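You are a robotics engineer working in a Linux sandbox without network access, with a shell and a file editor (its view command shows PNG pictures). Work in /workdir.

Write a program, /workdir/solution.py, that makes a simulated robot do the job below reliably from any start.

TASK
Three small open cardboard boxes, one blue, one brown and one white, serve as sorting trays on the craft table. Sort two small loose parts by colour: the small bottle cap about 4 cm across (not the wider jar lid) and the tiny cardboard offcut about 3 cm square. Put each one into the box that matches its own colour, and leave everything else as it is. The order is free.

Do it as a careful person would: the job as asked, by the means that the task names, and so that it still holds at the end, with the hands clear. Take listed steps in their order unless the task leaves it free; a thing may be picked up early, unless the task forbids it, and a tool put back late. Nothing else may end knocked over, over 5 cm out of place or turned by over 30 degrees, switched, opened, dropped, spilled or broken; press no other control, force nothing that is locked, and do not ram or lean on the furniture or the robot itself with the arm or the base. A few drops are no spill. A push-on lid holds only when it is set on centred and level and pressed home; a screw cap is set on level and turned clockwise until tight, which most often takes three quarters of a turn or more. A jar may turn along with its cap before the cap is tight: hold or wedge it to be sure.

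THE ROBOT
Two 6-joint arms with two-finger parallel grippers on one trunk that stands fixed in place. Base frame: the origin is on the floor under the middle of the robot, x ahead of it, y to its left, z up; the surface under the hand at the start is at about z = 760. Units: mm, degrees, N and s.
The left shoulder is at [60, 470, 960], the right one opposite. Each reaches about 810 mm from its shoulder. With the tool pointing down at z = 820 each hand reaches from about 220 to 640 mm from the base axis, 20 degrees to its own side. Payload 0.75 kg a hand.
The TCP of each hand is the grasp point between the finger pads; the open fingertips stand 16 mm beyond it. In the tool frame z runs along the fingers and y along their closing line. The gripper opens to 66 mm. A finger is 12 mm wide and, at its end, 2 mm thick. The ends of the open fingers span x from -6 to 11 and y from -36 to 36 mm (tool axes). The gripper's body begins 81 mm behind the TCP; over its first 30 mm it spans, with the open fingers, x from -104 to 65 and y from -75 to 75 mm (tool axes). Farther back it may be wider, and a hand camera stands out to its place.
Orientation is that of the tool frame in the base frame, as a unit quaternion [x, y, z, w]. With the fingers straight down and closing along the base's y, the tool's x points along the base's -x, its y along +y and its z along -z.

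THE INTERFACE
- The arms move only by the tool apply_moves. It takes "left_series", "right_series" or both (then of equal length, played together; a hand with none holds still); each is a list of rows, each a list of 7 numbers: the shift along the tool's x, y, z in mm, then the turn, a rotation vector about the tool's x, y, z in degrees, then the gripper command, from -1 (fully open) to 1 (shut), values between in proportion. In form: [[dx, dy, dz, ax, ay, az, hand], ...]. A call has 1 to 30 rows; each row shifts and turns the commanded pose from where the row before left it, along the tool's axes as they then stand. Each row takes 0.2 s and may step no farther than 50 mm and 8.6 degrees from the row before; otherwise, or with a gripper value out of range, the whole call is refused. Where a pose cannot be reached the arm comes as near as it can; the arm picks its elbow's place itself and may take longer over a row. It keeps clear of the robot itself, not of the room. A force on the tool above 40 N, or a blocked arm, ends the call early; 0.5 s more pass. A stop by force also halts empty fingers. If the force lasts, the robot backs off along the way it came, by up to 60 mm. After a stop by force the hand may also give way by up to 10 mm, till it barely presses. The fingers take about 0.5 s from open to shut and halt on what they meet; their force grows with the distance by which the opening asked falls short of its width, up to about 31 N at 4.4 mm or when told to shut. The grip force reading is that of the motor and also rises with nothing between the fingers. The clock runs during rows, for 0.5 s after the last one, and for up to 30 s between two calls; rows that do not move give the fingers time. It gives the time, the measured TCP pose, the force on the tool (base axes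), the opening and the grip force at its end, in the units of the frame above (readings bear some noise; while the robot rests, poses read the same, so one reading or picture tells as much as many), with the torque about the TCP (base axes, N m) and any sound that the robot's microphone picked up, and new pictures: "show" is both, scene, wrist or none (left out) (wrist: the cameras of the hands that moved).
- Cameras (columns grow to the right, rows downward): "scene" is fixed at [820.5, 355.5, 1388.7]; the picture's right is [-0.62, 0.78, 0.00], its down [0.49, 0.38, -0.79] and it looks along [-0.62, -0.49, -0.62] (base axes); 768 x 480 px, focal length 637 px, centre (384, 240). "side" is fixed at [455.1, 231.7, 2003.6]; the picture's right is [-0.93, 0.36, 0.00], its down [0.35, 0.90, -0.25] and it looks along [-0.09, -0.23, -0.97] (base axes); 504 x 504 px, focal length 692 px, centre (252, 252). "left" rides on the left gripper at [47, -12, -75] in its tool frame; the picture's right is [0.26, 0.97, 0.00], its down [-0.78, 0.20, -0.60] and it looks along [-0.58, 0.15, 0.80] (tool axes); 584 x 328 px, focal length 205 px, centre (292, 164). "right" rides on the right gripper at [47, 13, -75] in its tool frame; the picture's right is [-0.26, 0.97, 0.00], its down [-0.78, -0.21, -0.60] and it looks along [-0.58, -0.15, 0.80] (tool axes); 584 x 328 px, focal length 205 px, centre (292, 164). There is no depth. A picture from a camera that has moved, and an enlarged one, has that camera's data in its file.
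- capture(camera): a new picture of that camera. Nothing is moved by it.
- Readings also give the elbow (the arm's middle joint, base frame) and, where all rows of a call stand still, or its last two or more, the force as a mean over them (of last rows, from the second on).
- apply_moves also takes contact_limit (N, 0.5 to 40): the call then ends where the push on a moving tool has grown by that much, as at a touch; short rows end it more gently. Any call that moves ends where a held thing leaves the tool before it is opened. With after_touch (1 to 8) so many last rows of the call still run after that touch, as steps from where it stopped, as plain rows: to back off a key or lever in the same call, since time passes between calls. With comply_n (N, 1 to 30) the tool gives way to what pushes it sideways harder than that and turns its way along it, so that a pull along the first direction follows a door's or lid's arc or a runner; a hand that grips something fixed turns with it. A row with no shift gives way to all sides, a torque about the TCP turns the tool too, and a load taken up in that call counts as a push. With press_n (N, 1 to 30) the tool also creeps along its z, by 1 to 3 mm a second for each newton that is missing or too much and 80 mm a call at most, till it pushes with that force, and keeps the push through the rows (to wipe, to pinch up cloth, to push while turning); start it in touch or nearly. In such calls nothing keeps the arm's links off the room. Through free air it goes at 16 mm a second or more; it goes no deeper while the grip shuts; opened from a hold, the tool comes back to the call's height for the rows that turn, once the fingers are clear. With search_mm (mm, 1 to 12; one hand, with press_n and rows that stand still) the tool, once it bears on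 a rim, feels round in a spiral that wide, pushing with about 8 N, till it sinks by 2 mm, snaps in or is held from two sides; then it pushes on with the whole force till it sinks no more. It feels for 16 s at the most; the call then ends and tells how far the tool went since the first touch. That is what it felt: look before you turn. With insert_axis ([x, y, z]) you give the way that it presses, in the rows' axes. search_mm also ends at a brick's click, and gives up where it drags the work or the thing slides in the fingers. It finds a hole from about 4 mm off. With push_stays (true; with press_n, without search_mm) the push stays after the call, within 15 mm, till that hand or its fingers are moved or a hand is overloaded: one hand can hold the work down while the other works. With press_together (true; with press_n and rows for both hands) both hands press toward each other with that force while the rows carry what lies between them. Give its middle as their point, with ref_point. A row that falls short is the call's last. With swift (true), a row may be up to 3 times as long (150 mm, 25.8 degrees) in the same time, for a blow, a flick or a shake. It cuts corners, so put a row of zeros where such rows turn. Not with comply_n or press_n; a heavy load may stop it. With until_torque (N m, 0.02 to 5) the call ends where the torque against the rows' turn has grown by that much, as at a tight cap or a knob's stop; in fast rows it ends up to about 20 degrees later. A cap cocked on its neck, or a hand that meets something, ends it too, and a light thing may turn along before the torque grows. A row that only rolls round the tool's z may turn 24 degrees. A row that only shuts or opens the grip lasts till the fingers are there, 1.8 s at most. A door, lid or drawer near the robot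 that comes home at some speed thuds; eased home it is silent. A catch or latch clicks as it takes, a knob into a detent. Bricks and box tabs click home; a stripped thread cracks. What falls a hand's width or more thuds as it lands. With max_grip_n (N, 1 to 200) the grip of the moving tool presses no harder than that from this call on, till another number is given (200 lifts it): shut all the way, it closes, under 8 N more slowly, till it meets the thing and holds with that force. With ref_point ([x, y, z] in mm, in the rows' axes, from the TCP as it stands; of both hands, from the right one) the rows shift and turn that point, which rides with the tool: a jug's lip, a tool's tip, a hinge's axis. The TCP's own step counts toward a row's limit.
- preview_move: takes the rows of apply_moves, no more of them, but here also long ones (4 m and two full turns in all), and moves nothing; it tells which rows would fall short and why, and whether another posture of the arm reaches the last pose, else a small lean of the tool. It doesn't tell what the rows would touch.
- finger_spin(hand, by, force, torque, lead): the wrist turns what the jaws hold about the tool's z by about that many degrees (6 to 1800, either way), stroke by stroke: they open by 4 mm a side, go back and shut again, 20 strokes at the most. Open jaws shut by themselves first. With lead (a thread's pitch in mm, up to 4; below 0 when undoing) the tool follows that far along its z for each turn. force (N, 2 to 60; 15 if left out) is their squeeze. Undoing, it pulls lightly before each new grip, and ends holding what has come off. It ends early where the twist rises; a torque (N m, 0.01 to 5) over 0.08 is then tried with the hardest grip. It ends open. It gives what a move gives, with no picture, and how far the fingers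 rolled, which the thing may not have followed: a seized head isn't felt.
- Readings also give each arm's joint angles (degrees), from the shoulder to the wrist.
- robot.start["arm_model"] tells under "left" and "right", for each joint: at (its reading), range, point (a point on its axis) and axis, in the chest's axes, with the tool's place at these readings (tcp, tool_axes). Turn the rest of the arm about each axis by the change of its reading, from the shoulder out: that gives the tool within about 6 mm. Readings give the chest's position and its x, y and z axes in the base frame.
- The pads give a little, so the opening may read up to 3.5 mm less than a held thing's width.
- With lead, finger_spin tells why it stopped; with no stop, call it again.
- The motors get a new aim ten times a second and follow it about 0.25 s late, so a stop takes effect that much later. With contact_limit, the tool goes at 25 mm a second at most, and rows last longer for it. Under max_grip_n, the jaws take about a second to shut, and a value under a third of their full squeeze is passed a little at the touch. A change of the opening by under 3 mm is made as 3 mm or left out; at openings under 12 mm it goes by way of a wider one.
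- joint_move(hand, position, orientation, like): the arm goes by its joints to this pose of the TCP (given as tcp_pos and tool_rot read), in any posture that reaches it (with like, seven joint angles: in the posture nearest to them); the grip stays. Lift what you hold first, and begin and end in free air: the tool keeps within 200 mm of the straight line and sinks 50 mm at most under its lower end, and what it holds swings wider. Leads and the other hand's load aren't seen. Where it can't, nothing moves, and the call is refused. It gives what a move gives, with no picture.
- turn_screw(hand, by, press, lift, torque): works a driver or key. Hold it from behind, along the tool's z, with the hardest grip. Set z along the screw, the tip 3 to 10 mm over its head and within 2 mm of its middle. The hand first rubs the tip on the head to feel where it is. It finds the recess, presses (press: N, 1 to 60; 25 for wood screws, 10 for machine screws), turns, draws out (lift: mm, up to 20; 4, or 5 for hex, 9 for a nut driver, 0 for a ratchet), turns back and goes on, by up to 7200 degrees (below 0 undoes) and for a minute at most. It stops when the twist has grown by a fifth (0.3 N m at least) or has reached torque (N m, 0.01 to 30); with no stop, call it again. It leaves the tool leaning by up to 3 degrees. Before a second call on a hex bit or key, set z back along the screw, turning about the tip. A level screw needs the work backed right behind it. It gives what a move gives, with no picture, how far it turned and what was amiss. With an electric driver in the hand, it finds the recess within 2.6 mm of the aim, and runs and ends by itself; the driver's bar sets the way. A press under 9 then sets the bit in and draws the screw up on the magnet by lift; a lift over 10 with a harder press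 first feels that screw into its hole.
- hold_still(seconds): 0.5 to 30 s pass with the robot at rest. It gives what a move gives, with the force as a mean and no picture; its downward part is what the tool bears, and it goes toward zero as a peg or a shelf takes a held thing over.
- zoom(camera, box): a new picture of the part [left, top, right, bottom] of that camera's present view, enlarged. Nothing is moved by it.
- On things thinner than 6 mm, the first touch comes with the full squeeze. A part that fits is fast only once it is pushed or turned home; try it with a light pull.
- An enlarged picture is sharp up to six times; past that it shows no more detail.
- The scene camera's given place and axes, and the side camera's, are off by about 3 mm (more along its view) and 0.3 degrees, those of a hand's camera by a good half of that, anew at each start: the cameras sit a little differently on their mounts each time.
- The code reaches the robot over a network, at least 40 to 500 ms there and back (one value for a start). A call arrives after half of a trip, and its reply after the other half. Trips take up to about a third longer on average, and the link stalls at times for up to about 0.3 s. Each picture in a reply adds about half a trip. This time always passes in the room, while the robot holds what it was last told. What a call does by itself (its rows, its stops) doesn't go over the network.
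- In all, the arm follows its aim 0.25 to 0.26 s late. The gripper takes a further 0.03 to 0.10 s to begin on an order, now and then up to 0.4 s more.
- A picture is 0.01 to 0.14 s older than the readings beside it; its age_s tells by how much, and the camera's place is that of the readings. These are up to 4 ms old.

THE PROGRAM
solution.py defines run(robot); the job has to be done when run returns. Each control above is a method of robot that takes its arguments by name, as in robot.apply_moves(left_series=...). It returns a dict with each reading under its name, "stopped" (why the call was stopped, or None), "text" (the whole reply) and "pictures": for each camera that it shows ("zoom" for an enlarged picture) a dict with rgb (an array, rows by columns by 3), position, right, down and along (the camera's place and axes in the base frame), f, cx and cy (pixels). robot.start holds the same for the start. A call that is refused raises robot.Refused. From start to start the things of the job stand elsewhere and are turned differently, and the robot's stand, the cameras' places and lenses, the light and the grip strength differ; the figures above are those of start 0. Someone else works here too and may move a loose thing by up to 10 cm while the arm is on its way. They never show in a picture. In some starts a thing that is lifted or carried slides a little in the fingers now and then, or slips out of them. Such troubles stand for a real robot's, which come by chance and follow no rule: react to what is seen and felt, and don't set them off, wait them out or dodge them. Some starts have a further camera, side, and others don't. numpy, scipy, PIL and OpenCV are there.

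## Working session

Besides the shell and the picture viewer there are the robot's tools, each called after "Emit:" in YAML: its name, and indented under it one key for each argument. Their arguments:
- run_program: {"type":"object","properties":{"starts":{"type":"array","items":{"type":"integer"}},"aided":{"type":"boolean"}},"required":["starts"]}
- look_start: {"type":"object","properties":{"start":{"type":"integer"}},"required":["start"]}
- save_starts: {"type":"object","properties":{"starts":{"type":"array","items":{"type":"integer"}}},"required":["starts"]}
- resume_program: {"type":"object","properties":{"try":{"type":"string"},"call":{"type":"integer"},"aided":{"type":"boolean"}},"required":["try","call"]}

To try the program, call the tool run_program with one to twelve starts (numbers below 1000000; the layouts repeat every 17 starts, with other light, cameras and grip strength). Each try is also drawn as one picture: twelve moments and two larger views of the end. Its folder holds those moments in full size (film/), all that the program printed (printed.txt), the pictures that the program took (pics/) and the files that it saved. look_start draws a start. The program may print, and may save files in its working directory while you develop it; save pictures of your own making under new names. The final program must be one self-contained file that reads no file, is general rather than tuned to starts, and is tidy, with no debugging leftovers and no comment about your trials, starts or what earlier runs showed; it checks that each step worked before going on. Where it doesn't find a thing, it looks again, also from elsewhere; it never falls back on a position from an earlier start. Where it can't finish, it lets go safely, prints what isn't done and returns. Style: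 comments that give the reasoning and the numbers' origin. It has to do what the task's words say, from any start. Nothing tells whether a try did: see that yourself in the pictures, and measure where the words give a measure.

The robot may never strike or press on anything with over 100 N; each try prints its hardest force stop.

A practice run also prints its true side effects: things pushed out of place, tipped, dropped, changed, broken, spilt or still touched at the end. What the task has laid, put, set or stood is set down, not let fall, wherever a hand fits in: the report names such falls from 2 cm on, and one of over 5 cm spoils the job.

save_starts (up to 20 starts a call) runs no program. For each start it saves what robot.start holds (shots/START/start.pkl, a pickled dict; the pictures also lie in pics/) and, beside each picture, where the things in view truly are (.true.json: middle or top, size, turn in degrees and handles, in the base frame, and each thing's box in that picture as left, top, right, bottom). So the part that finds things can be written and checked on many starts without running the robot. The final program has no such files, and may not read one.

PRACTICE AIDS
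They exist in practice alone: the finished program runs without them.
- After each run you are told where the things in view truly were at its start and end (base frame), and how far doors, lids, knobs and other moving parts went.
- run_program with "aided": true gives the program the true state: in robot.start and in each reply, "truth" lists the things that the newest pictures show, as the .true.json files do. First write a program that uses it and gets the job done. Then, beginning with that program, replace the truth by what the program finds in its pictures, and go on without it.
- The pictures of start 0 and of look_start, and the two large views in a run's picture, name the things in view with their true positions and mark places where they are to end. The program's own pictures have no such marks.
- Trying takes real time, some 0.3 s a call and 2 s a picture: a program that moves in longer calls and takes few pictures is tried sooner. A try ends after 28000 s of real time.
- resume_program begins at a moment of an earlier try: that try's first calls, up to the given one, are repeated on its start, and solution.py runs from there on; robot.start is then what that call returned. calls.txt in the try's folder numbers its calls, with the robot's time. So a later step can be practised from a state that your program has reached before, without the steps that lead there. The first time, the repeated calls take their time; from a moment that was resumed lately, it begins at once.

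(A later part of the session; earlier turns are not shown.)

```bash
cd /workdir && cat src/a_head.py src/b_vision.py
```

```text
"""Sort the bottle cap and the cardboard offcut into the boxes of their own colour.

The scene camera gives a first map of the boxes and the parts.  The arm readings are some
millimetres and degrees off, so each hand picture is registered on the boxes' edges, which
tells where that hand truly is.  A part is then found again from close by, pinched off the
table, checked, set down on the floor of its box and looked at there.  Whatever fails a
check is searched for and done again.  Units: mm, degrees, N; base frame unless noted.
"""
from copy import copy
from dataclasses import dataclass, replace
from functools import cached_property
from itertools import product

import cv2
import numpy as np
from scipy.ndimage import gaussian_filter1d
from scipy.optimize import least_squares
from scipy.spatial.transform import Rotation

TABLE_Z = 760.0             # from the robot's description; the last millimetres are felt
WORK_AREA = (190, 700, -420, 420)   # x and y limits: the table as far as the hands reach
UP = np.array([0.0, 0.0, 1.0])

# Sizes of the things, measured in enlarged pictures.
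BOX_SIZE = {"blue": (100, 80, 50), "brown": (100, 80, 50), "white": (130, 100, 70)}
WALL = 3.2                  # thickness of the boxes' walls and floors; the rims are half round
PART_COLOUR = {"cap": "blue", "offcut": "brown"}
PART_SIZE = {"cap": (34, 34, 16), "offcut": (28.5, 28.5, 4)}    # the offcut's mean sides

# The gripper, in tool axes.  The fingers are wedges; their slopes were measured side-on.
TIP = np.array([3.5, 0.0, 16.0])    # the middle between the two fingertips
FULL_OPENING = 66.0
GRIP_FORCE = 15.0           # half the full squeeze; less can't drag the tips over the table
RELEASE_SPARE = 7.0         # opening beyond the part's width: the pads give up to 3.5 of it

CRUISE_Z = TABLE_Z + 105    # fingertips in transit: 35 over the tallest box
LOOK_Z = TABLE_Z + 180      # from here a hand's camera takes in a whole box
BOX_FIT = 0.55              # a box in view has 0.6 to 1 of its edges in place, a false one under 0.5
SURE = 0.4                  # a part in plain view scores 0.5 to 1, look-alikes less than this


def turn(vector):
    """Rotation matrix of a rotation vector in degrees."""
    return Rotation.from_rotvec(vector, degrees=True).as_matrix()


def turn_vector(matrix):
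    return Rotation.from_matrix(matrix).as_rotvec(degrees=True)


def wrapped(angles):
    return (angles + 180) % 360 - 180


def ramp(value, low, high):
    return np.clip((value - low) / (high - low), 0, 1)


def finger_section(height, opening):
    """Corners (tool axes) of both fingers' cross-sections this far behind their tips."""
    back, front = -2 - 0.33 * height, 9 + 0.24 * height + np.clip(0.4 * (height - 50), 0, 6)
    inner = opening / 2 + 0.08 * height
    outer = opening / 2 + min(2 + 0.42 * height, 27)
    return np.array([[[x, side * y, TIP[2] - height] for x in (back, front) for y in (inner, outer)]
                     for side in (-1, 1)])


@dataclass
class Thing:
    """An upright prism: a box or one of the parts.  `foot` is the height it stands at."""
    name: str
    colour: str
    size: tuple
    xy: np.ndarray = None
    yaw: float = 0.0
    foot: float = TABLE_Z
    score: float = 0.0      # how well the picture agreed with it, up to 1
    in_sight: float = 0.0   # the share of a box's edges that nothing hid in that picture

    @property
    def top(self):
        return self.foot + self.size[2]

    def point(self, z):
        return np.array([*self.xy, z])

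    def ring(self, z, inset=0.0):
        """The corners of the footprint, anticlockwise, at height z."""
        if self.name == "cap":
            angles = np.linspace(0, 2 * np.pi, 24, endpoint=False)
            unit = np.column_stack([np.cos(angles), np.sin(angles)])
        else:
            unit = np.array([[1, -1], [1, 1], [-1, 1], [-1, -1]])
        flat = unit * (np.array(self.size[:2]) / 2 - inset) @ turn(UP * self.yaw)[:2, :2].T
        return np.column_stack([flat + self.xy, np.full(len(flat), z)])

    def corners(self, inset=0.0):
        return np.vstack([self.ring(self.foot, inset), self.ring(self.top - inset, inset)])

    def agrees_with(self, other):
        """Whether a box stands as the other does, within the cameras' errors."""
        return np.linalg.norm(self.xy - other.xy) < 12 and abs(wrapped(2 * (self.yaw - other.yaw))) / 2 < 6

    def outside(self, points):
        """Level distance of points from the footprint's outline; below 0 within it."""
        x, y = points[..., 0] - self.xy[0], points[..., 1] - self.xy[1]
        cos, sin = np.cos(np.radians(self.yaw)), np.sin(np.radians(self.yaw))
        along, across = abs(cos * x + sin * y) - self.size[0] / 2, abs(cos * y - sin * x) - self.size[1] / 2
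        past_corner = np.minimum(along, across) > 0
        return np.where(past_corner, np.sqrt(along ** 2 + across ** 2), np.maximum(along, across))


# ---------------------------------------------------------------------------- seeing

class View:
    """A picture with its camera's pose, and how much each pixel has of each box colour."""

    def __init__(self, picture, fingers=()):
        self.position = np.array(picture["position"], float)
        self.axes = np.array([picture[key] for key in ("right", "down", "along")], float)
        self.focal = picture["f"]
        self.centre = np.array([picture["cx"], picture["cy"]]) - 0.5    # as array indices
        self.rgb = picture["rgb"].astype(np.float32)
        self.free = np.ones(self.rgb.shape[:2], np.float32)             # 0 where hidden
        for finger in fingers:
            self.paint(self.free, finger, 0)
        self.free = cv2.erode(self.free, np.ones((7, 7)))
        self.classify()

    def classify(self):
        """Colours are log ratios against the table, so light and colour cast drop out.

        Against it, brown card has 0.16 more of `yellow` (a ratio that shade leaves alone),
        blue things have 0.8 more of `blue`, and white or grey ones 0.3.
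        """
        red, green, blue = cv2.GaussianBlur(np.log(self.rgb + 8), (0, 0), 0.8).transpose(2, 0, 1)
        tones = np.dstack([(red + green + blue) / 3, 2 * green - red - blue, blue - red])
        clipped = ramp(np.exp(red) - 8, 242, 252)       # overexposed wood turns yellow
        x, y = self.on_plane(np.dstack(np.mgrid[:red.shape[0], :red.shape[1]][::-1]), TABLE_Z)
        table = tones[(x > 280) & (x < 700) & (abs(y) < 400) & (self.free > 0) & (clipped < 0.5)]
        if len(table) < 500:
            table = tones.reshape(-1, 3)
        bright = table[table[:, 0] >= np.median(table[:, 0])]
        light, yellow, blue = (tones - np.median(bright, axis=0)).transpose(2, 0, 1)
        self.colour = {
            "blue": ramp(blue, 0.3, 0.6) * ramp(light, -2.3, -1.8),
            "brown": ramp(yellow, 0.04, 0.12) * ramp(blue, 0.1, -0.05) * (1 - clipped),
            "white": ramp(blue, 0.0, 0.15) * ramp(blue, 0.7, 0.55) * ramp(light, -1.6, -1.2),
        }
        self.light = light
        self.robot = (light < -1.1) & (blue > 0.1) & (blue < 0.55)      # dark and grey
        self.edge_tones = np.dstack([light, 2 * yellow, blue])          # of like grain

    def project(self, points):
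        local = (points - self.position) @ self.axes.T
        return self.centre + self.focal * local[..., :2] / np.maximum(local[..., 2:], 1)

    def on_plane(self, pixels, z):
        """x and y of the points at height z that these pixels show."""
        rays = (pixels - self.centre) / self.focal @ self.axes[:2] + self.axes[2]
        reach = (z - self.position[2]) / np.minimum(rays[..., 2], -1e-3)
        return self.position[0] + reach * rays[..., 0], self.position[1] + reach * rays[..., 1]

    def paint(self, image, points, value):
        hull = cv2.convexHull(np.round(self.project(points) * 8).astype(np.int32))
        cv2.fillConvexPoly(image, hull, value, shift=3)

    def sample(self, image, pixels):
        """The image's values at the pixels; 0 outside of it."""
        rows = pixels.reshape(-1, *pixels.shape[-2:]).astype(np.float32)
        values = cv2.remap(image, rows[..., 0], rows[..., 1], cv2.INTER_LINEAR)
        return values.reshape(pixels.shape[:-1] + image.shape[2:])

    def plan(self, area, z, grid):
        """A grid over the area at height z, and its pixels: to redraw the picture from above."""
        xy = np.dstack(np.meshgrid(np.arange(*area[:2], grid), np.arange(*area[2:], grid)))
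        return xy, self.project(np.dstack([xy, np.full(xy.shape[:2], z)]))

    def moved(self, rotation, shift, pivot):
        """The same picture with its camera turned about the pivot and shifted."""
        other = copy(self)
        other.axes = self.axes @ rotation.T
        other.position = pivot + rotation @ (self.position - pivot) + shift
        return other

    def clear_of(self, things):
        """Mask of the pixels that show neither the robot nor one of these things."""
        mask = self.free * ~self.robot
        for thing in things:
            self.paint(mask, thing.corners(inset=-1.5), 0)
        return mask


def around(xy, radius):
    return xy[0] - radius, xy[0] + radius, xy[1] - radius, xy[1] + radius


def stencil(points, half):
    """The filled hull of points (in cells from the middle), in a square of 2 * half + 1 cells."""
    fine = np.zeros((8 * half + 4,) * 2, np.float32)
    hull = cv2.convexHull(np.round((points + half) * 4 + 1.5).astype(np.int32))
    cv2.fillConvexPoly(fine, hull, 1)
    return cv2.resize(fine, None, fx=0.25, fy=0.25, interpolation=cv2.INTER_AREA)


def correlate(image, kernel):
    return cv2.filter2D(image, -1, kernel, borderType=cv2.BORDER_CONSTANT)


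def search_box(view, box, area, yaws=range(0, 180, 5)):
    """The best place for the box's rim: edges along all four sides, its colour within."""
    grid = 2.5
    half = int(np.hypot(*box.size[:2]) / 2 / grid) + 3
    xy, pixels = view.plan(np.add(area, np.array([-1, 1, -1, 1]) * half * grid), box.top, grid)
    seen = view.sample(view.free, pixels)
    colour = view.sample(view.colour[box.colour], pixels) * seen
    tones = cv2.GaussianBlur(view.sample(view.edge_tones, pixels), (0, 0), 0.7)
    dy, dx = np.gradient(tones, axis=(0, 1)) * (cv2.erode(seen, np.ones((5, 5))) > 0.99)[..., None]
    xx, yy, xy2 = (dx * dx).sum(axis=2), (dy * dy).sum(axis=2), 2 * (dx * dy).sum(axis=2)
    best = replace(box, score=0.0)
    for yaw in yaws:
        axes = turn(UP * yaw)[:2, :2].astype(np.float32)
        slope = [np.sqrt(np.abs(c * c * xx + c * s * xy2 + s * s * yy)) for c, s in axes.T]
        rim = replace(box, xy=np.zeros(2), yaw=yaw).ring(0, WALL / 2)[:, :2] / grid
        edges = 0
        for k in (0, 1):
            side = stencil(np.vstack([rim[k:k + 2] + axes[:, k] * d for d in (-0.7, 0.7)]), half)
            sides = side + side[::-1, ::-1]
            contrast = ramp(slope[k] - slope[1 - k], 0, 0.07)
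            edges = edges + correlate(contrast, sides / sides.sum()) / 2
        inside = stencil(rim, half)
        fill = correlate(colour, inside) / (correlate(seen, inside) + 0.05 * inside.sum())
        score = (edges * fill)[half:-half, half:-half]
        peak = np.unravel_index(score.argmax(), score.shape)
        if score[peak] > best.score:
            best = replace(box, xy=xy[half:, half:][peak], yaw=float(yaw), score=float(score[peak]))
    return best


def match_outline(view, part, evidence, clear, radius):
    """Slide the part's outline over the evidence (0 to 1 a pixel) around where it stands.

    Evidence inside the outline counts for a place, its lack against it, and so does evidence
    just outside: that rules out the larger jar lid and card pieces.  Hidden pixels don't
    count, but some of the surroundings have to be in sight.
    """
    grid, band = 0.75, 8.0
    shrink = (view.position[2] - part.top) / (view.position[2] - part.foot)
    slant = (part.xy - view.position[:2]) * (shrink - 1)        # where its foot appears
    half = int((np.hypot(*part.size[:2]) / 2 + np.abs(slant).max() + band) / grid) + 1
    xy, pixels = view.plan(around(part.xy, radius + half * grid), part.top, grid)
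    seen, present = view.sample(clear, pixels), view.sample(evidence * clear, pixels)
    disc = cv2.getStructuringElement(cv2.MORPH_ELLIPSE, (2 * int(band / grid) + 1,) * 2)
    best = replace(part, score=0.0)
    for yaw in [0] if part.name == "cap" else range(0, 90, 3):
        top = replace(part, yaw=yaw).ring(0)[:, :2] - part.xy
        inside = stencil(np.vstack([top, top * shrink + slant]) / grid, half)
        outside = cv2.dilate(inside, disc) - inside
        score = (correlate(present, 2 * inside - 1.5 * outside) - correlate(seen, inside)) / inside.sum()
        score *= ramp(correlate(seen, outside) / outside.sum(), 0.1, 0.4)
        score = score[half:-half, half:-half]
        peak = np.unravel_index(score.argmax(), score.shape)
        if score[peak] > best.score:
            best = replace(part, xy=xy[half:, half:][peak], yaw=float(yaw), score=float(score[peak]))
    return best


def search_table(view, part, clear, area):
    """The best match for the part in the area; its outline is tried at the likeliest blobs."""
    grid, width = 2.0, part.size[0]
    evidence = ramp(cv2.GaussianBlur(view.colour[part.colour], (0, 0), 0.7), 0.1, 0.7)    # despeckled
    xy, pixels = view.plan(area, part.top, grid)
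    present = view.sample(evidence * clear, pixels)
    blobs = np.subtract(*(cv2.GaussianBlur(present, (0, 0), share * width / grid, borderType=cv2.BORDER_CONSTANT)
                          for share in (0.25, 0.7)))
    best = replace(part, score=0.0)
    for _ in range(6):
        peak = np.unravel_index(blobs.argmax(), blobs.shape)
        if blobs[peak] < 0.15:
            break
        match = match_outline(view, replace(part, xy=xy[peak]), evidence, clear, width / 2)
        best = max(best, match, key=lambda thing: thing.score)
        blobs[np.linalg.norm(xy - xy[peak], axis=2) < width] = 0
    return best


def search_floor(view, part, box):
    """The best match for the part on the box's floor, by a sharp change all round its outline.

    In a box of its own colour it shows only as lighter than the floor; in another one the cap
    is bluer and the offcut less blue.  Outline without an edge counts against a place, so
    the corner of a shadow, which gives two sides, scores nothing.
    """
    part = replace(part, foot=box.foot + WALL, score=0.0)
    tone = view.light if part.colour == box.colour else view.edge_tones[..., 2] * (1 if part.colour == "blue" else -1)
    opening = np.zeros_like(view.free)
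    view.paint(opening, box.ring(box.top, WALL), 1)
    xy, pixels = view.plan(around(box.xy, max(box.size) * 0.65), part.top, 1.0)
    seen = cv2.erode(view.sample(opening * view.free, pixels), np.ones((5, 5))) > 0.99
    dy, dx = np.gradient(cv2.GaussianBlur(view.sample(tone, pixels), (0, 0), 1.0)) * seen
    leeway = cv2.getStructuringElement(cv2.MORPH_ELLIPSE, (3, 3) if part.name == "cap" else (5, 5))
    fits = box.outside(xy) < -part.size[0] / 2
    best = part
    for yaw in [0] if part.name == "cap" else range(0, 90, 5):
        ring, score = replace(part, xy=np.zeros(2), yaw=yaw).ring(0)[:, :2], 0
        for a, b in zip(ring, np.roll(ring, -1, axis=0)):
            inward = -(a + b) / np.linalg.norm(a + b)
            rise = cv2.dilate(ramp(inward[0] * dx + inward[1] * dy, 0.03, 0.08), leeway)
            side = stencil(np.array([a + 0.1 * (b - a), b + 0.1 * (a - b), (a + b) / 2 + inward]), 24)
            score += (2 * correlate(rise, side / side.sum()) - 1) * fits / len(ring)
        peak = np.unravel_index(score.argmax(), score.shape)
        if score[peak] > best.score:
            best = replace(part, xy=xy[peak], yaw=float(yaw), score=float(score[peak]))
    return best


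def box_edges(box, eye):
    """The edges of a box from this eye point: pieces (n, 2, 3), and the way to each one's twin.

    These are the far side of each round rim, the foot of each wall that faces the eye, and
    the two upright edges of the outline.  A rim's twin edge is its near shoulder, where it
    turns into the darker wall; either of the two may be the stronger.
    """
    rim, foot = box.ring(box.top - WALL / 2, WALL / 2), box.ring(box.foot)
    along = np.roll(foot, -1, axis=0) - foot
    along /= np.linalg.norm(along, axis=1, keepdims=True)
    outward = np.cross(along, UP)
    facing = np.sum(outward * (eye - foot), axis=1) > 0
    edges = []
    for i in range(4):
        ends, near = [i, (i + 1) % 4], 1 if facing[i] else -1
        far = np.cross(along[i], eye - rim[i])
        far *= -near * WALL / 2 / np.linalg.norm(far)
        shoulder = WALL / 2 * (0.87 * near * outward[i] + 0.5 * UP)
        edges.append((rim[ends] + far, shoulder - far, 5))
        if facing[i]:
            edges.append((foot[ends], np.zeros(3), 4))
        if facing[i] != facing[i - 1]:
            edges.append((np.array([foot[i], foot[i] + UP * box.size[2]]), np.zeros(3), 2))
    pieces, twins = [], []
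    for (a, b), twin, count in edges:
        points = a + np.linspace(0.08, 0.92, count + 1)[:, None] * (b - a)
        pieces += zip(points[:-1], points[1:])
        twins += [twin] * count
    return np.array(pieces), np.array(twins)


def find_edges(view, box, others, reach):
    """Look for each piece of the box's edges within `reach` pixels of where it should be.

    Gives the middles of the pieces that were found (in the box's own axes), their pixels and
    their normals in the picture; and, for all the pieces, whether they are in sight.
    """
    clear = view.free.copy()
    for other in others:
        if np.linalg.norm(other.xy - view.position[:2]) < np.linalg.norm(box.xy - view.position[:2]):
            view.paint(clear, other.corners(), 0)
    pieces, twins = box_edges(box, view.position)
    a, b = view.project(pieces[:, 0]), view.project(pieces[:, 1])
    normal = (b - a)[:, ::-1] * [1, -1] / np.maximum(np.linalg.norm(b - a, axis=1, keepdims=True), 1e-6)
    offsets = np.arange(-reach, reach + 0.1, 0.25)
    lines = pieces[:, :1] + np.linspace(0, 1, 7)[:, None] * np.diff(pieces, axis=1)
    strength, in_sight = 0, True
    for line in (lines, lines + twins[:, None]):
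        pixels = view.project(line)[:, :, None] + offsets[:, None] * normal[:, None, None]
        profile = view.sample(view.edge_tones, pixels).mean(axis=1)
        slope = gaussian_filter1d(profile, 2, axis=1, order=1, mode="nearest") / 0.25
        strength += np.linalg.norm(slope, axis=2) ** 0.5 / 2    # two faint edges beat one strong
        in_sight &= view.sample(clear, pixels).min(axis=(1, 2)) > 0.99
    peak = (strength * np.exp(-0.15 * (offsets / reach) ** 2)).argmax(axis=1)
    good = in_sight & (strength.max(axis=1) ** 2 > 0.03)        # above the pictures' grain
    middle = pieces.mean(axis=1)
    found = view.project(middle) + offsets[peak, None] * normal
    own = (middle - box.point(0)) @ turn(UP * box.yaw)
    return own[good], found[good], normal[good], in_sight


def fit_boxes(view, boxes, known=None, pivot=np.zeros(3), doubt=None):
    """Pull the boxes' edges onto the picture's edges, by moving the boxes and the camera.

    `doubt` is the covariance of the camera's turn about the pivot and of its shift; without
    it the camera is fixed.  A box keeps within about 2 mm and 1 degree of its place in
    `known`, if it has one there.  Gives the fitted boxes, and the camera's turn, shift and
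    remaining doubt.  A box's score is the share of its edges in sight (taken as at least half
    of all) that lie within a pixel.
    """
    known = known or {}
    slack = np.zeros((6, 6)) if doubt is None else np.linalg.cholesky(doubt)

    def unpack(x):
        spin, shift = np.split(slack @ x[:6], 2)
        placed = [replace(box, xy=box.xy + d[:2], yaw=box.yaw + d[2])
                  for box, d in zip(boxes, x[6:].reshape(-1, 3))]
        return view.moved(turn(spin), shift, pivot), placed

    def misfits(camera, placed):
        return [np.sum((camera.project(box.point(0) + own @ turn(UP * box.yaw).T) - found) * normal, axis=1)
                for box, (own, found, normal, _) in zip(placed, edges)]

    def cost(x):
        """Edges scatter by 0.6 pixels; the pieces of one edge err alike, so each counts half."""
        camera, placed = unpack(x)
        pixels = np.concatenate(misfits(camera, placed)) / 0.6
        strays = [[*(box.xy - known[box.colour].xy) / 2, wrapped(2 * (box.yaw - known[box.colour].yaw)) / 2]
                  for box in placed if box.colour in known]
        return np.concatenate([0.5 * pixels / (1 + pixels ** 2) ** 0.4, x[:6], x[6:] / 30, np.ravel(strays)])

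    x = np.zeros(6 + 3 * len(boxes))
    for reach in (6, 4, 3, 3):
        camera, placed = unpack(x)
        edges = [find_edges(camera, box, placed, reach) for box in placed]
        fit = least_squares(cost, x, max_nfev=20)
        x = fit.x
    camera, placed = unpack(x)
    placed = [replace(box, score=np.sum(np.abs(misfit) < 1) / max(in_sight.sum(), len(in_sight) / 2),
                      in_sight=in_sight.mean())
              for box, misfit, (*_, in_sight) in zip(placed, misfits(camera, placed), edges)]
    spin, shift = np.split(slack @ x[:6], 2)
    return placed, turn(spin), shift, slack @ np.linalg.inv(fit.jac.T @ fit.jac)[:6, :6] @ slack.T


def find_box(view, colour, area):
    """The box of this colour within the area, or None."""
    box = search_box(view, Thing("box", colour, BOX_SIZE[colour]), area)
    box = fit_boxes(view, [box])[0][0] if box.score > 0.35 else None
    return box if box and box.score > BOX_FIT else None
```

```bash
cd /workdir && cat src/c_arm.py src/d_plan.py
```

```text
# ---------------------------------------------------------------------------- moving

SHOULDER = {"left": np.array([60.0, 470.0, 960.0]), "right": np.array([60.0, -470.0, 960.0])}
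UPPER_ARM, FOREARM, WRIST_TO_TCP = 306.0, 300.0, 200.0      # from robot.start["arm_model"]
# Nearer to the straight arm (606), the elbow's friction reads as a force that stops a move.
REACH = 580.0
# How far a joint's command has to lead it before it moves, upward and downward in angle, as
# measured in slow moves.  Only 70 % of it is taken up ahead, so as never to overshoot.
SLACK = np.array([[0.18, 0.65, 0.5, 0.35, 0.3, 0.25], [-0.18, -2.1, -0.45, -0.35, -0.3, -0.25]])
LEAD = 0.7 * SLACK
# The readings' error about and along x, y, z: its usual size ("some millimetres and 2 to 6
# degrees", plus the scene camera's), and its change from one picture's posture to the next.
FIRST_DOUBT = np.array([2.5, 2.5, 4.0, 9.0, 9.0, 2.5])
ADDED_DOUBT = np.array([0.3, 0.3, 0.3, 1.5, 1.5, 2.5])
POINTING_DOWN = np.diag([-1.0, 1.0, -1.0])


class Setback(Exception):
    """A step did not work out; the part is then looked for anew."""


@dataclass
class Pose:
    """The middle between the fingertips, and yaw, pitch and roll from pointing straight down."""
    tip: np.ndarray
    angles: np.ndarray

    @cached_property
    def axes(self):
        return Rotation.from_euler("ZYX", self.angles, degrees=True).as_matrix() @ POINTING_DOWN

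    def place(self, points):
        """Base coordinates of points that are given in the tool's axes."""
        return self.tip + (points - TIP) @ self.axes.T

    def raised_to(self, z):
        """This pose drawn back along the fingers until their tips are at height z."""
        along = self.axes[:, 2]
        return Pose(self.tip + along * (z - self.tip[2]) / along[2], self.angles)


def joints_of(tcp, axes, shoulder):
    """Waist, shoulder, elbow and the three wrist angles for a pose of the TCP."""
    x, y, z = tcp - WRIST_TO_TCP * axes[:, 2] - shoulder
    cosine = (x * x + y * y + z * z - UPPER_ARM ** 2 - FOREARM ** 2) / (2 * UPPER_ARM * FOREARM)
    elbow = np.arccos(np.clip(cosine, -1, 1))
    lift = np.arctan2(np.hypot(x, y), z) - np.arctan2(FOREARM * np.sin(elbow), UPPER_ARM + FOREARM * np.cos(elbow))
    waist = np.arctan2(y, x)
    wrist = Rotation.from_euler("ZY", [waist, lift + elbow]).inv() * Rotation.from_matrix(axes)
    return np.degrees([waist, lift, elbow, *wrist.as_euler("ZYZ")])


def tcp_of(joints, shoulder):
    """The inverse of joints_of."""
    upper = Rotation.from_euler("ZY", joints[:2], degrees=True)
    fore = upper * Rotation.from_euler("Y", joints[2], degrees=True)
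    axes = (fore * Rotation.from_euler("ZYZ", joints[3:], degrees=True)).as_matrix()
    return shoulder + upper.apply(UP * UPPER_ARM) + fore.apply(UP * FOREARM) + WRIST_TO_TCP * axes[:, 2], axes


class Arm:
    """One arm, moved by true poses: it allows for the readings' error and the joints' slack."""

    def __init__(self, robot, side):
        self.robot, self.side, self.shoulder = robot, side, SHOULDER[side]
        self.outward = np.sign(self.shoulder[1])
        self.reply = robot.start
        self.command = self.reading()       # rows add up on the command, not on the reading
        self.heading = np.zeros(6)          # the way in which each joint has no slack left
        self.mid_yaw = -55.0 * self.outward     # the hand's yaw in the middle of the wrist's range
        self.grip = -1.0
        self.twist, self.offset = np.eye(3), np.zeros(3)    # from the read TCP to the true one
        self.doubt = np.diag(FIRST_DOUBT ** 2)              # covariance of that turn and shift
        self.registered = False
        self.load = None                    # corners of the held part, in the tool's axes
        self.failed = []                    # the hand's angles at its setbacks

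    def read(self, name):
        return np.array(self.reply[f"{self.side}_{name}"], float)

    def reading(self):
        return self.read("tcp_pos"), Rotation.from_quat(self.read("tool_rot")).as_matrix()

    @property
    def pose(self):
        tcp, axes = self.reading()
        axes = self.twist @ axes
        angles = Rotation.from_matrix(axes @ POINTING_DOWN).as_euler("ZYX", degrees=True)
        angles[0] = self.mid_yaw + wrapped(angles[0] - self.mid_yaw)
        return Pose(tcp + self.offset + axes @ TIP, angles)

    def correct(self, rotation, shift, doubt):
        """Take over what a picture told.  The readings' height is better than a picture's."""
        kept = np.diag([1, 1, 1, 1, 1, 0])
        self.twist, self.offset = rotation @ self.twist, self.offset + shift * [1, 1, 0]
        self.doubt, self.registered = kept @ doubt @ kept + np.diag(ADDED_DOUBT ** 2), True

    def as_read(self, pose):
        return pose.place(np.zeros(3)) - self.offset, self.twist.T @ pose.axes

    def stretch(self, pose):
        """Distance from the shoulder to the wrist; the pose may hold many tips at once."""
        tcp, axes = self.as_read(pose)
        return np.linalg.norm(tcp - WRIST_TO_TCP * axes[:, 2] - self.shoulder, axis=-1)

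    def can_turn_to(self, pose):
        """Whether the wrist stays 10 degrees off its stops at 175, and off being straight."""
        twist, bend, roll = joints_of(*self.as_read(pose), self.shoulder)[3:]
        return abs(twist) < 90 and bend > 10 and abs(roll) < 165

    def joints(self):
        return joints_of(*self.reading(), self.shoulder)

    def lead(self):
        return wrapped(joints_of(*self.command, self.shoulder) - self.joints())

    def send(self, commands, rest=1, **options):
        """Run through commanded poses, in rows well within the limits of 50 mm and 8.6 degrees."""
        rows, last, self.heading = [], self.command, np.zeros(6)
        for tcp, axes in commands:
            shift, spin = tcp - last[0], turn_vector(last[1].T @ axes)
            count = int(max(np.linalg.norm(shift) / 45, np.linalg.norm(spin) / 8.4)) + 1
            rows += [[*(last[1] @ turn(spin * i / count)).T @ shift / count, *spin / count, self.grip]
                     for i in range(count)]
            last = tcp, axes
        rows = np.array(rows + [[0] * 6 + [self.grip]] * rest, float).tolist()
        for first in range(0, len(rows), 30):
            self.reply = self.robot.apply_moves(**{f"{self.side}_series": rows[first:first + 30]}, **options)
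            if self.reply["stopped"]:
                self.command = self.reading()       # a stop puts the command there
                raise Setback(self.reply["stopped"])
        self.command = last

    def move(self, goal, step=25.0):
        """Go straight to the pose.  A joint that starts or turns back is first given its slack."""
        start, joints = self.pose, self.joints()
        # Summed rows drift by millimetres, but the command can't be beyond the joints' slack.
        lead = np.clip(self.lead(), SLACK[1], SLACK[0])
        self.command = tcp_of(joints + lead, self.shoulder)
        shift, spin = goal.tip - start.tip, goal.angles - start.angles
        count = int(max(np.linalg.norm(shift) / step, np.abs(spin).max() / 7)) + 1
        commands, aim, heading = [], joints, self.heading
        for share in np.arange(1, count + 1) / count:
            waypoint = Pose(start.tip + share * shift, start.angles + share * spin)
            change = wrapped(joints_of(*self.as_read(waypoint), self.shoulder) - aim)
            way = np.where(np.abs(change) * count > 0.1, np.sign(change), heading)
            lead = np.where((way > 0) & (heading <= 0), np.maximum(lead, LEAD[0]), lead)
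            lead = np.where((way < 0) & (heading >= 0), np.minimum(lead, LEAD[1]), lead)
            if not commands:
                commands.append(tcp_of(aim + lead, self.shoulder))
            aim, heading = aim + change, way
            commands.append(tcp_of(aim + lead, self.shoulder))
        self.send(commands)
        # A joint that ran faster than about a degree a row coasts on into its slack.
        self.heading = heading * (np.abs(change) < 1.2) * (heading * wrapped(self.joints() - joints) > 0.1)

    def miss(self, goal):
        """How far the tips are off the line along the goal's fingers."""
        return np.linalg.norm(goal.raised_to(self.pose.tip[2]).tip - self.pose.tip)

    def is_over(self, goal):
        """Whether the goal is near enough to the fingers' line to go on down to it."""
        return self.miss(goal) < 12 and np.abs(self.pose.angles - goal.angles).max() < 9

    def settle(self, goal, tolerance=1.5, step=25.0):
        """Move, and correct till the readings agree; the height matters less than the line."""
        for _ in range(4):
            self.move(goal, step)
            if self.miss(goal) < tolerance and abs(self.pose.tip[2] - goal.tip[2]) < 3 * tolerance:
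                return
        if np.linalg.norm(self.pose.tip - goal.tip) > 12:
            raise Setback(f"the {self.side} hand does not get to {np.round(goal.tip)}")

    def rise(self):
        """Back out along the fingers, the way they came in, to above all the boxes."""
        if self.pose.tip[2] < CRUISE_Z - 12:
            self.settle(self.pose.raised_to(CRUISE_Z), tolerance=4, step=8)

    def travel(self, goal):
        self.rise()
        self.settle(goal, tolerance=3)

    def lower(self, goal, beyond=0.0):
        """Creep along the fingers to the goal or a little beyond; tell whether they were stopped.

        Friction drowns a light touch in the force reading, but the tips then stall while
        their command goes on; each millimetre of that presses with 1.5 to 3 N.  Steering is
        kept to a fifth of a step, as more turns the shoulder back, which looks like a stall.
        """
        stalled = 0.0
        for _ in range(40):
            pose = self.pose
            left = pose.tip[2] - goal.tip[2]
            step = min(np.clip(0.4 * left, 2.5, 6), left + beyond)
            if step < 0.8:
                break
            aim = pose.raised_to(pose.tip[2] - step).tip
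            aside = goal.raised_to(aim[2]).tip - aim
            self.move(Pose(aim + aside * 0.2 * step / max(np.linalg.norm(aside), 0.2 * step), pose.angles), step=1.5)
            short = self.pose.tip[2] - aim[2]
            stalled = stalled + short if short > 0.4 * step else 0.0
            if stalled > (3.5 if left < 6 else 7):
                self.send([(self.command[0] + UP * stalled, self.command[1])])      # ease off
                return True
        return False

    def open_to(self, width):
        self.grip, self.load = float(np.clip(1 - 2 * width / FULL_OPENING, -1, 1)), None
        self.send([], rest=3)

    def shut(self):
        self.grip = 1.0
        self.send([], rest=7, max_grip_n=GRIP_FORCE)

    def is_holding(self):
        """Shut fingers stay apart by at least the cap's height and at most the offcut's diagonal."""
        return self.grip == 1 and 12 < self.read("width") < 43

    def park(self):
        """At the arm's own side, out of the scene camera's and the other hand's way."""
        goal = Pose(np.array([300.0, 370.0 * self.outward, 1050.0 if self.load is None else CRUISE_Z]), np.zeros(3))
        if np.linalg.norm(goal.tip - self.pose.tip) > 40:
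            self.rise()
            self.move(goal, step=35)

    def view(self):
        """A new picture of the hand's camera, with the pose corrected as far as that is known."""
        picture = self.robot.capture(camera=self.side)["pictures"][self.side]
        tcp, axes = self.reading()
        sections = [finger_section(height, self.read("width")) for height in (0, 50, 62, 74)]
        hiding = [finger for pair in zip(sections, sections[1:]) for finger in np.concatenate(pair, axis=1)]
        if self.load is not None:
            hiding.append(self.load + 0.2 * (self.load - self.load.mean(axis=0)))
        return View(picture, [tcp + points @ axes.T for points in hiding]).moved(self.twist, self.offset, tcp)


# ---------------------------------------------------------------------------- planning

ROOM = 7.0          # the gap that a plan seeks: twice what the hand may miss its aim by
WORST_COST = 60     # beyond this the hand would be a centimetre into something


def hand_points(opening):
    """Points on the hull around both fingers, and under the body and the camera (tool axes)."""
    points = []
    for height in range(0, 76, 5):
        corners = finger_section(height, opening).reshape(-1, 3)
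        low, high = corners.min(axis=0), corners.max(axis=0)
        points += product(np.linspace(low[0], high[0], 3), (low[1], high[1]), [low[2]])
        points += product((low[0], high[0]), np.linspace(low[1], high[1], 7)[1:-1], [low[2]])
    points += product((-28, 0, 28), np.linspace(-75, 75, 7), [-81])     # the fingers' rail
    points += product((37, 50, 65), (-25, 0, 25), [-63])                # the camera
    points += product((-104, -75, -50), (-30, 0, 30), [-81])            # the housing opposite
    return np.array(points)


def clearance(hand, tips, obstacles, within):
    """For each of the tips' places, the least gap between hand and obstacles, up to ROOM.

    `hand` is points relative to the tips.  They are to stay inside the walls of `within`.
    """
    gaps, middle = np.full(len(tips), ROOM), tips.mean(axis=0)
    margin = ROOM + np.linalg.norm(tips - middle, axis=1).max()
    for thing in obstacles:
        def gap(points):
            level = -thing.outside(points) - WALL if thing is within else thing.outside(points)
            return np.maximum(level, points[..., 2] - thing.top)

        near = hand[(gap(middle + hand) < margin) & (middle[2] + hand[:, 2] < thing.top + ROOM)]
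        gaps = np.minimum(gaps, gap(tips[:, None] + near).min(axis=1, initial=ROOM))
    return gaps


def box_around(part, things):
    return next((thing for thing in things if thing.name == "box" and thing.outside(part.xy) < 0), None)


@dataclass
class Plan:
    pose: Pose
    opening: float
    cost: float

    def required(self, purpose):
        if self.pose is None:
            raise Setback(f"there is no way to {purpose}")
        return self


def best_plan(arm, options, obstacles, within, load=np.zeros((0, 3))):
    """The cheapest of the options: (cost, opening, angles, tips, the tips' own costs).

    Each millimetre of ROOM that is lacking costs a point.  A nearly straight arm costs too, as
    do turning the hand (which keeps a plan from flipping between equals) and an attitude in
    which this arm has had a setback.  The plan has no pose if no option will do.
    """
    best, hands, present = Plan(None, 0, WORST_COST), {}, arm.pose.angles
    for cost, opening, angles, tips, tip_costs in sorted(options, key=lambda option: option[0]):
        if cost >= best.cost:
            break
        cost += min(0.15 * np.abs(angles - present).max(), 1)
        cost += sum(3 for failed in arm.failed if np.abs(angles - failed).max() < 15)
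        poses = Pose(tips, angles)
        back = poses.axes[:, 2] * (CRUISE_Z - tips[0, 2]) / poses.axes[2, 2]
        stretch = np.maximum(arm.stretch(poses), arm.stretch(Pose(tips + back, angles)))
        costs = cost + tip_costs + 0.1 * np.maximum(stretch - (REACH - 20), 0)
        hopeful = (stretch < REACH) & (costs < best.cost)
        if not hopeful.any() or not arm.can_turn_to(Pose(tips.mean(axis=0), angles)):
            continue
        if opening not in hands:
            hands[opening] = np.vstack([hand_points(opening), load])
        gaps = clearance(Pose(np.zeros(3), angles).place(hands[opening]), tips[hopeful], obstacles, within)
        costs = costs[hopeful] + ROOM - gaps + 3 * np.maximum(1 - gaps, 0)
        if costs.min() < best.cost:
            best = Plan(Pose(tips[hopeful][costs.argmin()], angles), opening, costs.min())
    return best


def square_yaws(arm, yaw):
    """The four yaws that are square to this one, as the arm counts them."""
    return arm.mid_yaw + wrapped(yaw - arm.mid_yaw + np.arange(0, 360, 90))


def plan_grasp(arm, part, obstacles):
    """Where to pinch the part.  The hand may lean, but both tips stay level with each other.

    They go 5 mm up on the cap, and to the surface for the offcut, which is only 4 mm thick.
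    The fingers' ends stand out beyond their pads on the camera's side.  Leaning onto that
    corner, at a negative pitch, they squeeze the offcut out from about 15 degrees on.
    """
    if part.name == "cap":
        yaws, pitches, shifts = [(yaw, 0) for yaw in range(-90, 91, 10)], range(-40, 41, 4), np.zeros(1)
    else:
        yaws = list(product(square_yaws(arm, part.yaw), (0, -12, 12)))     # the pinch squares it up
        pitches, shifts = range(-8, 33, 4), np.arange(-6, 7, 2)
    options = []
    for (yaw, skew), pitch, spare in product(yaws, pitches, (24, 18, 12, 8)):
        height = 5 if part.name == "cap" else 0.1 * abs(pitch)      # leaning tips touch with a corner
        tips = part.point(part.foot + height) + np.outer(shifts, turn(UP * yaw)[:, 0])
        cost = 0.15 * abs(pitch) + 0.01 * abs(yaw) + 0.4 * abs(skew) + 0.25 * (24 - spare)
        opening = part.size[0] + spare + 0.5 * abs(skew)
        options.append((cost, opening, np.array([yaw + skew, pitch, 0.0]), tips, 0.3 * abs(shifts)))
    return best_plan(arm, options, obstacles, box_around(part, obstacles))


def plan_release(arm, load, box, obstacles):
    """Where to let go on the box's floor: the opened hand and its load have to fit the walls."""
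    width = np.ptp(load[:, 1])
    shifts = np.array(list(product(range(-27, 28, 3), repeat=2)))
    shifts = shifts[np.linalg.norm(shifts, axis=1) < 28]
    tips_and_load = np.vstack([finger_section(0, width).reshape(-1, 3), load])
    options = []
    for angles in product(square_yaws(arm, box.yaw), range(-40, 41, 4), range(-28, 29, 4)):
        angles = np.array(angles, float)
        hang = Pose(np.zeros(3), angles).place(tips_and_load)[:, 2].min()
        tips = np.column_stack([box.xy + shifts, np.full(len(shifts), box.foot + WALL - hang)])
        cost = 0.1 * np.hypot(angles[1], 1.3 * angles[2]) + 0.005 * abs(angles[0])
        options.append((cost, width + RELEASE_SPARE, angles, tips, 0.04 * np.linalg.norm(shifts, axis=1)))
    return best_plan(arm, options, obstacles, box, load)


def plan_look(arm, xy):
    """A pose at LOOK_Z, leaning no more than it must, with the place in clear view of the camera."""
    outward = xy - arm.shoulder[:2]
    outward /= np.linalg.norm(outward)
    for lean in range(0, 50, 4):
        angles = np.array([0.0, -lean * outward[0], lean * outward[1]])
        pose = Pose(np.array([xy[0] - 15, xy[1], TABLE_Z + 30]), angles).raised_to(LOOK_Z)
        if arm.stretch(pose) < REACH - 15:
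            return Plan(pose, FULL_OPENING, lean + 0.001 * arm.stretch(pose))
    return Plan(None, 0, np.inf)


def load_of(part, pose, width):
    """The part's corners in the axes of a hand that shuts on it: the fingers centre it."""
    load = TIP + (part.corners() - pose.tip) @ pose.axes
    load[:, 1] = (load[:, 1] - load[:, 1].mean()) * width / np.ptp(load[:, 1])
    return load
```

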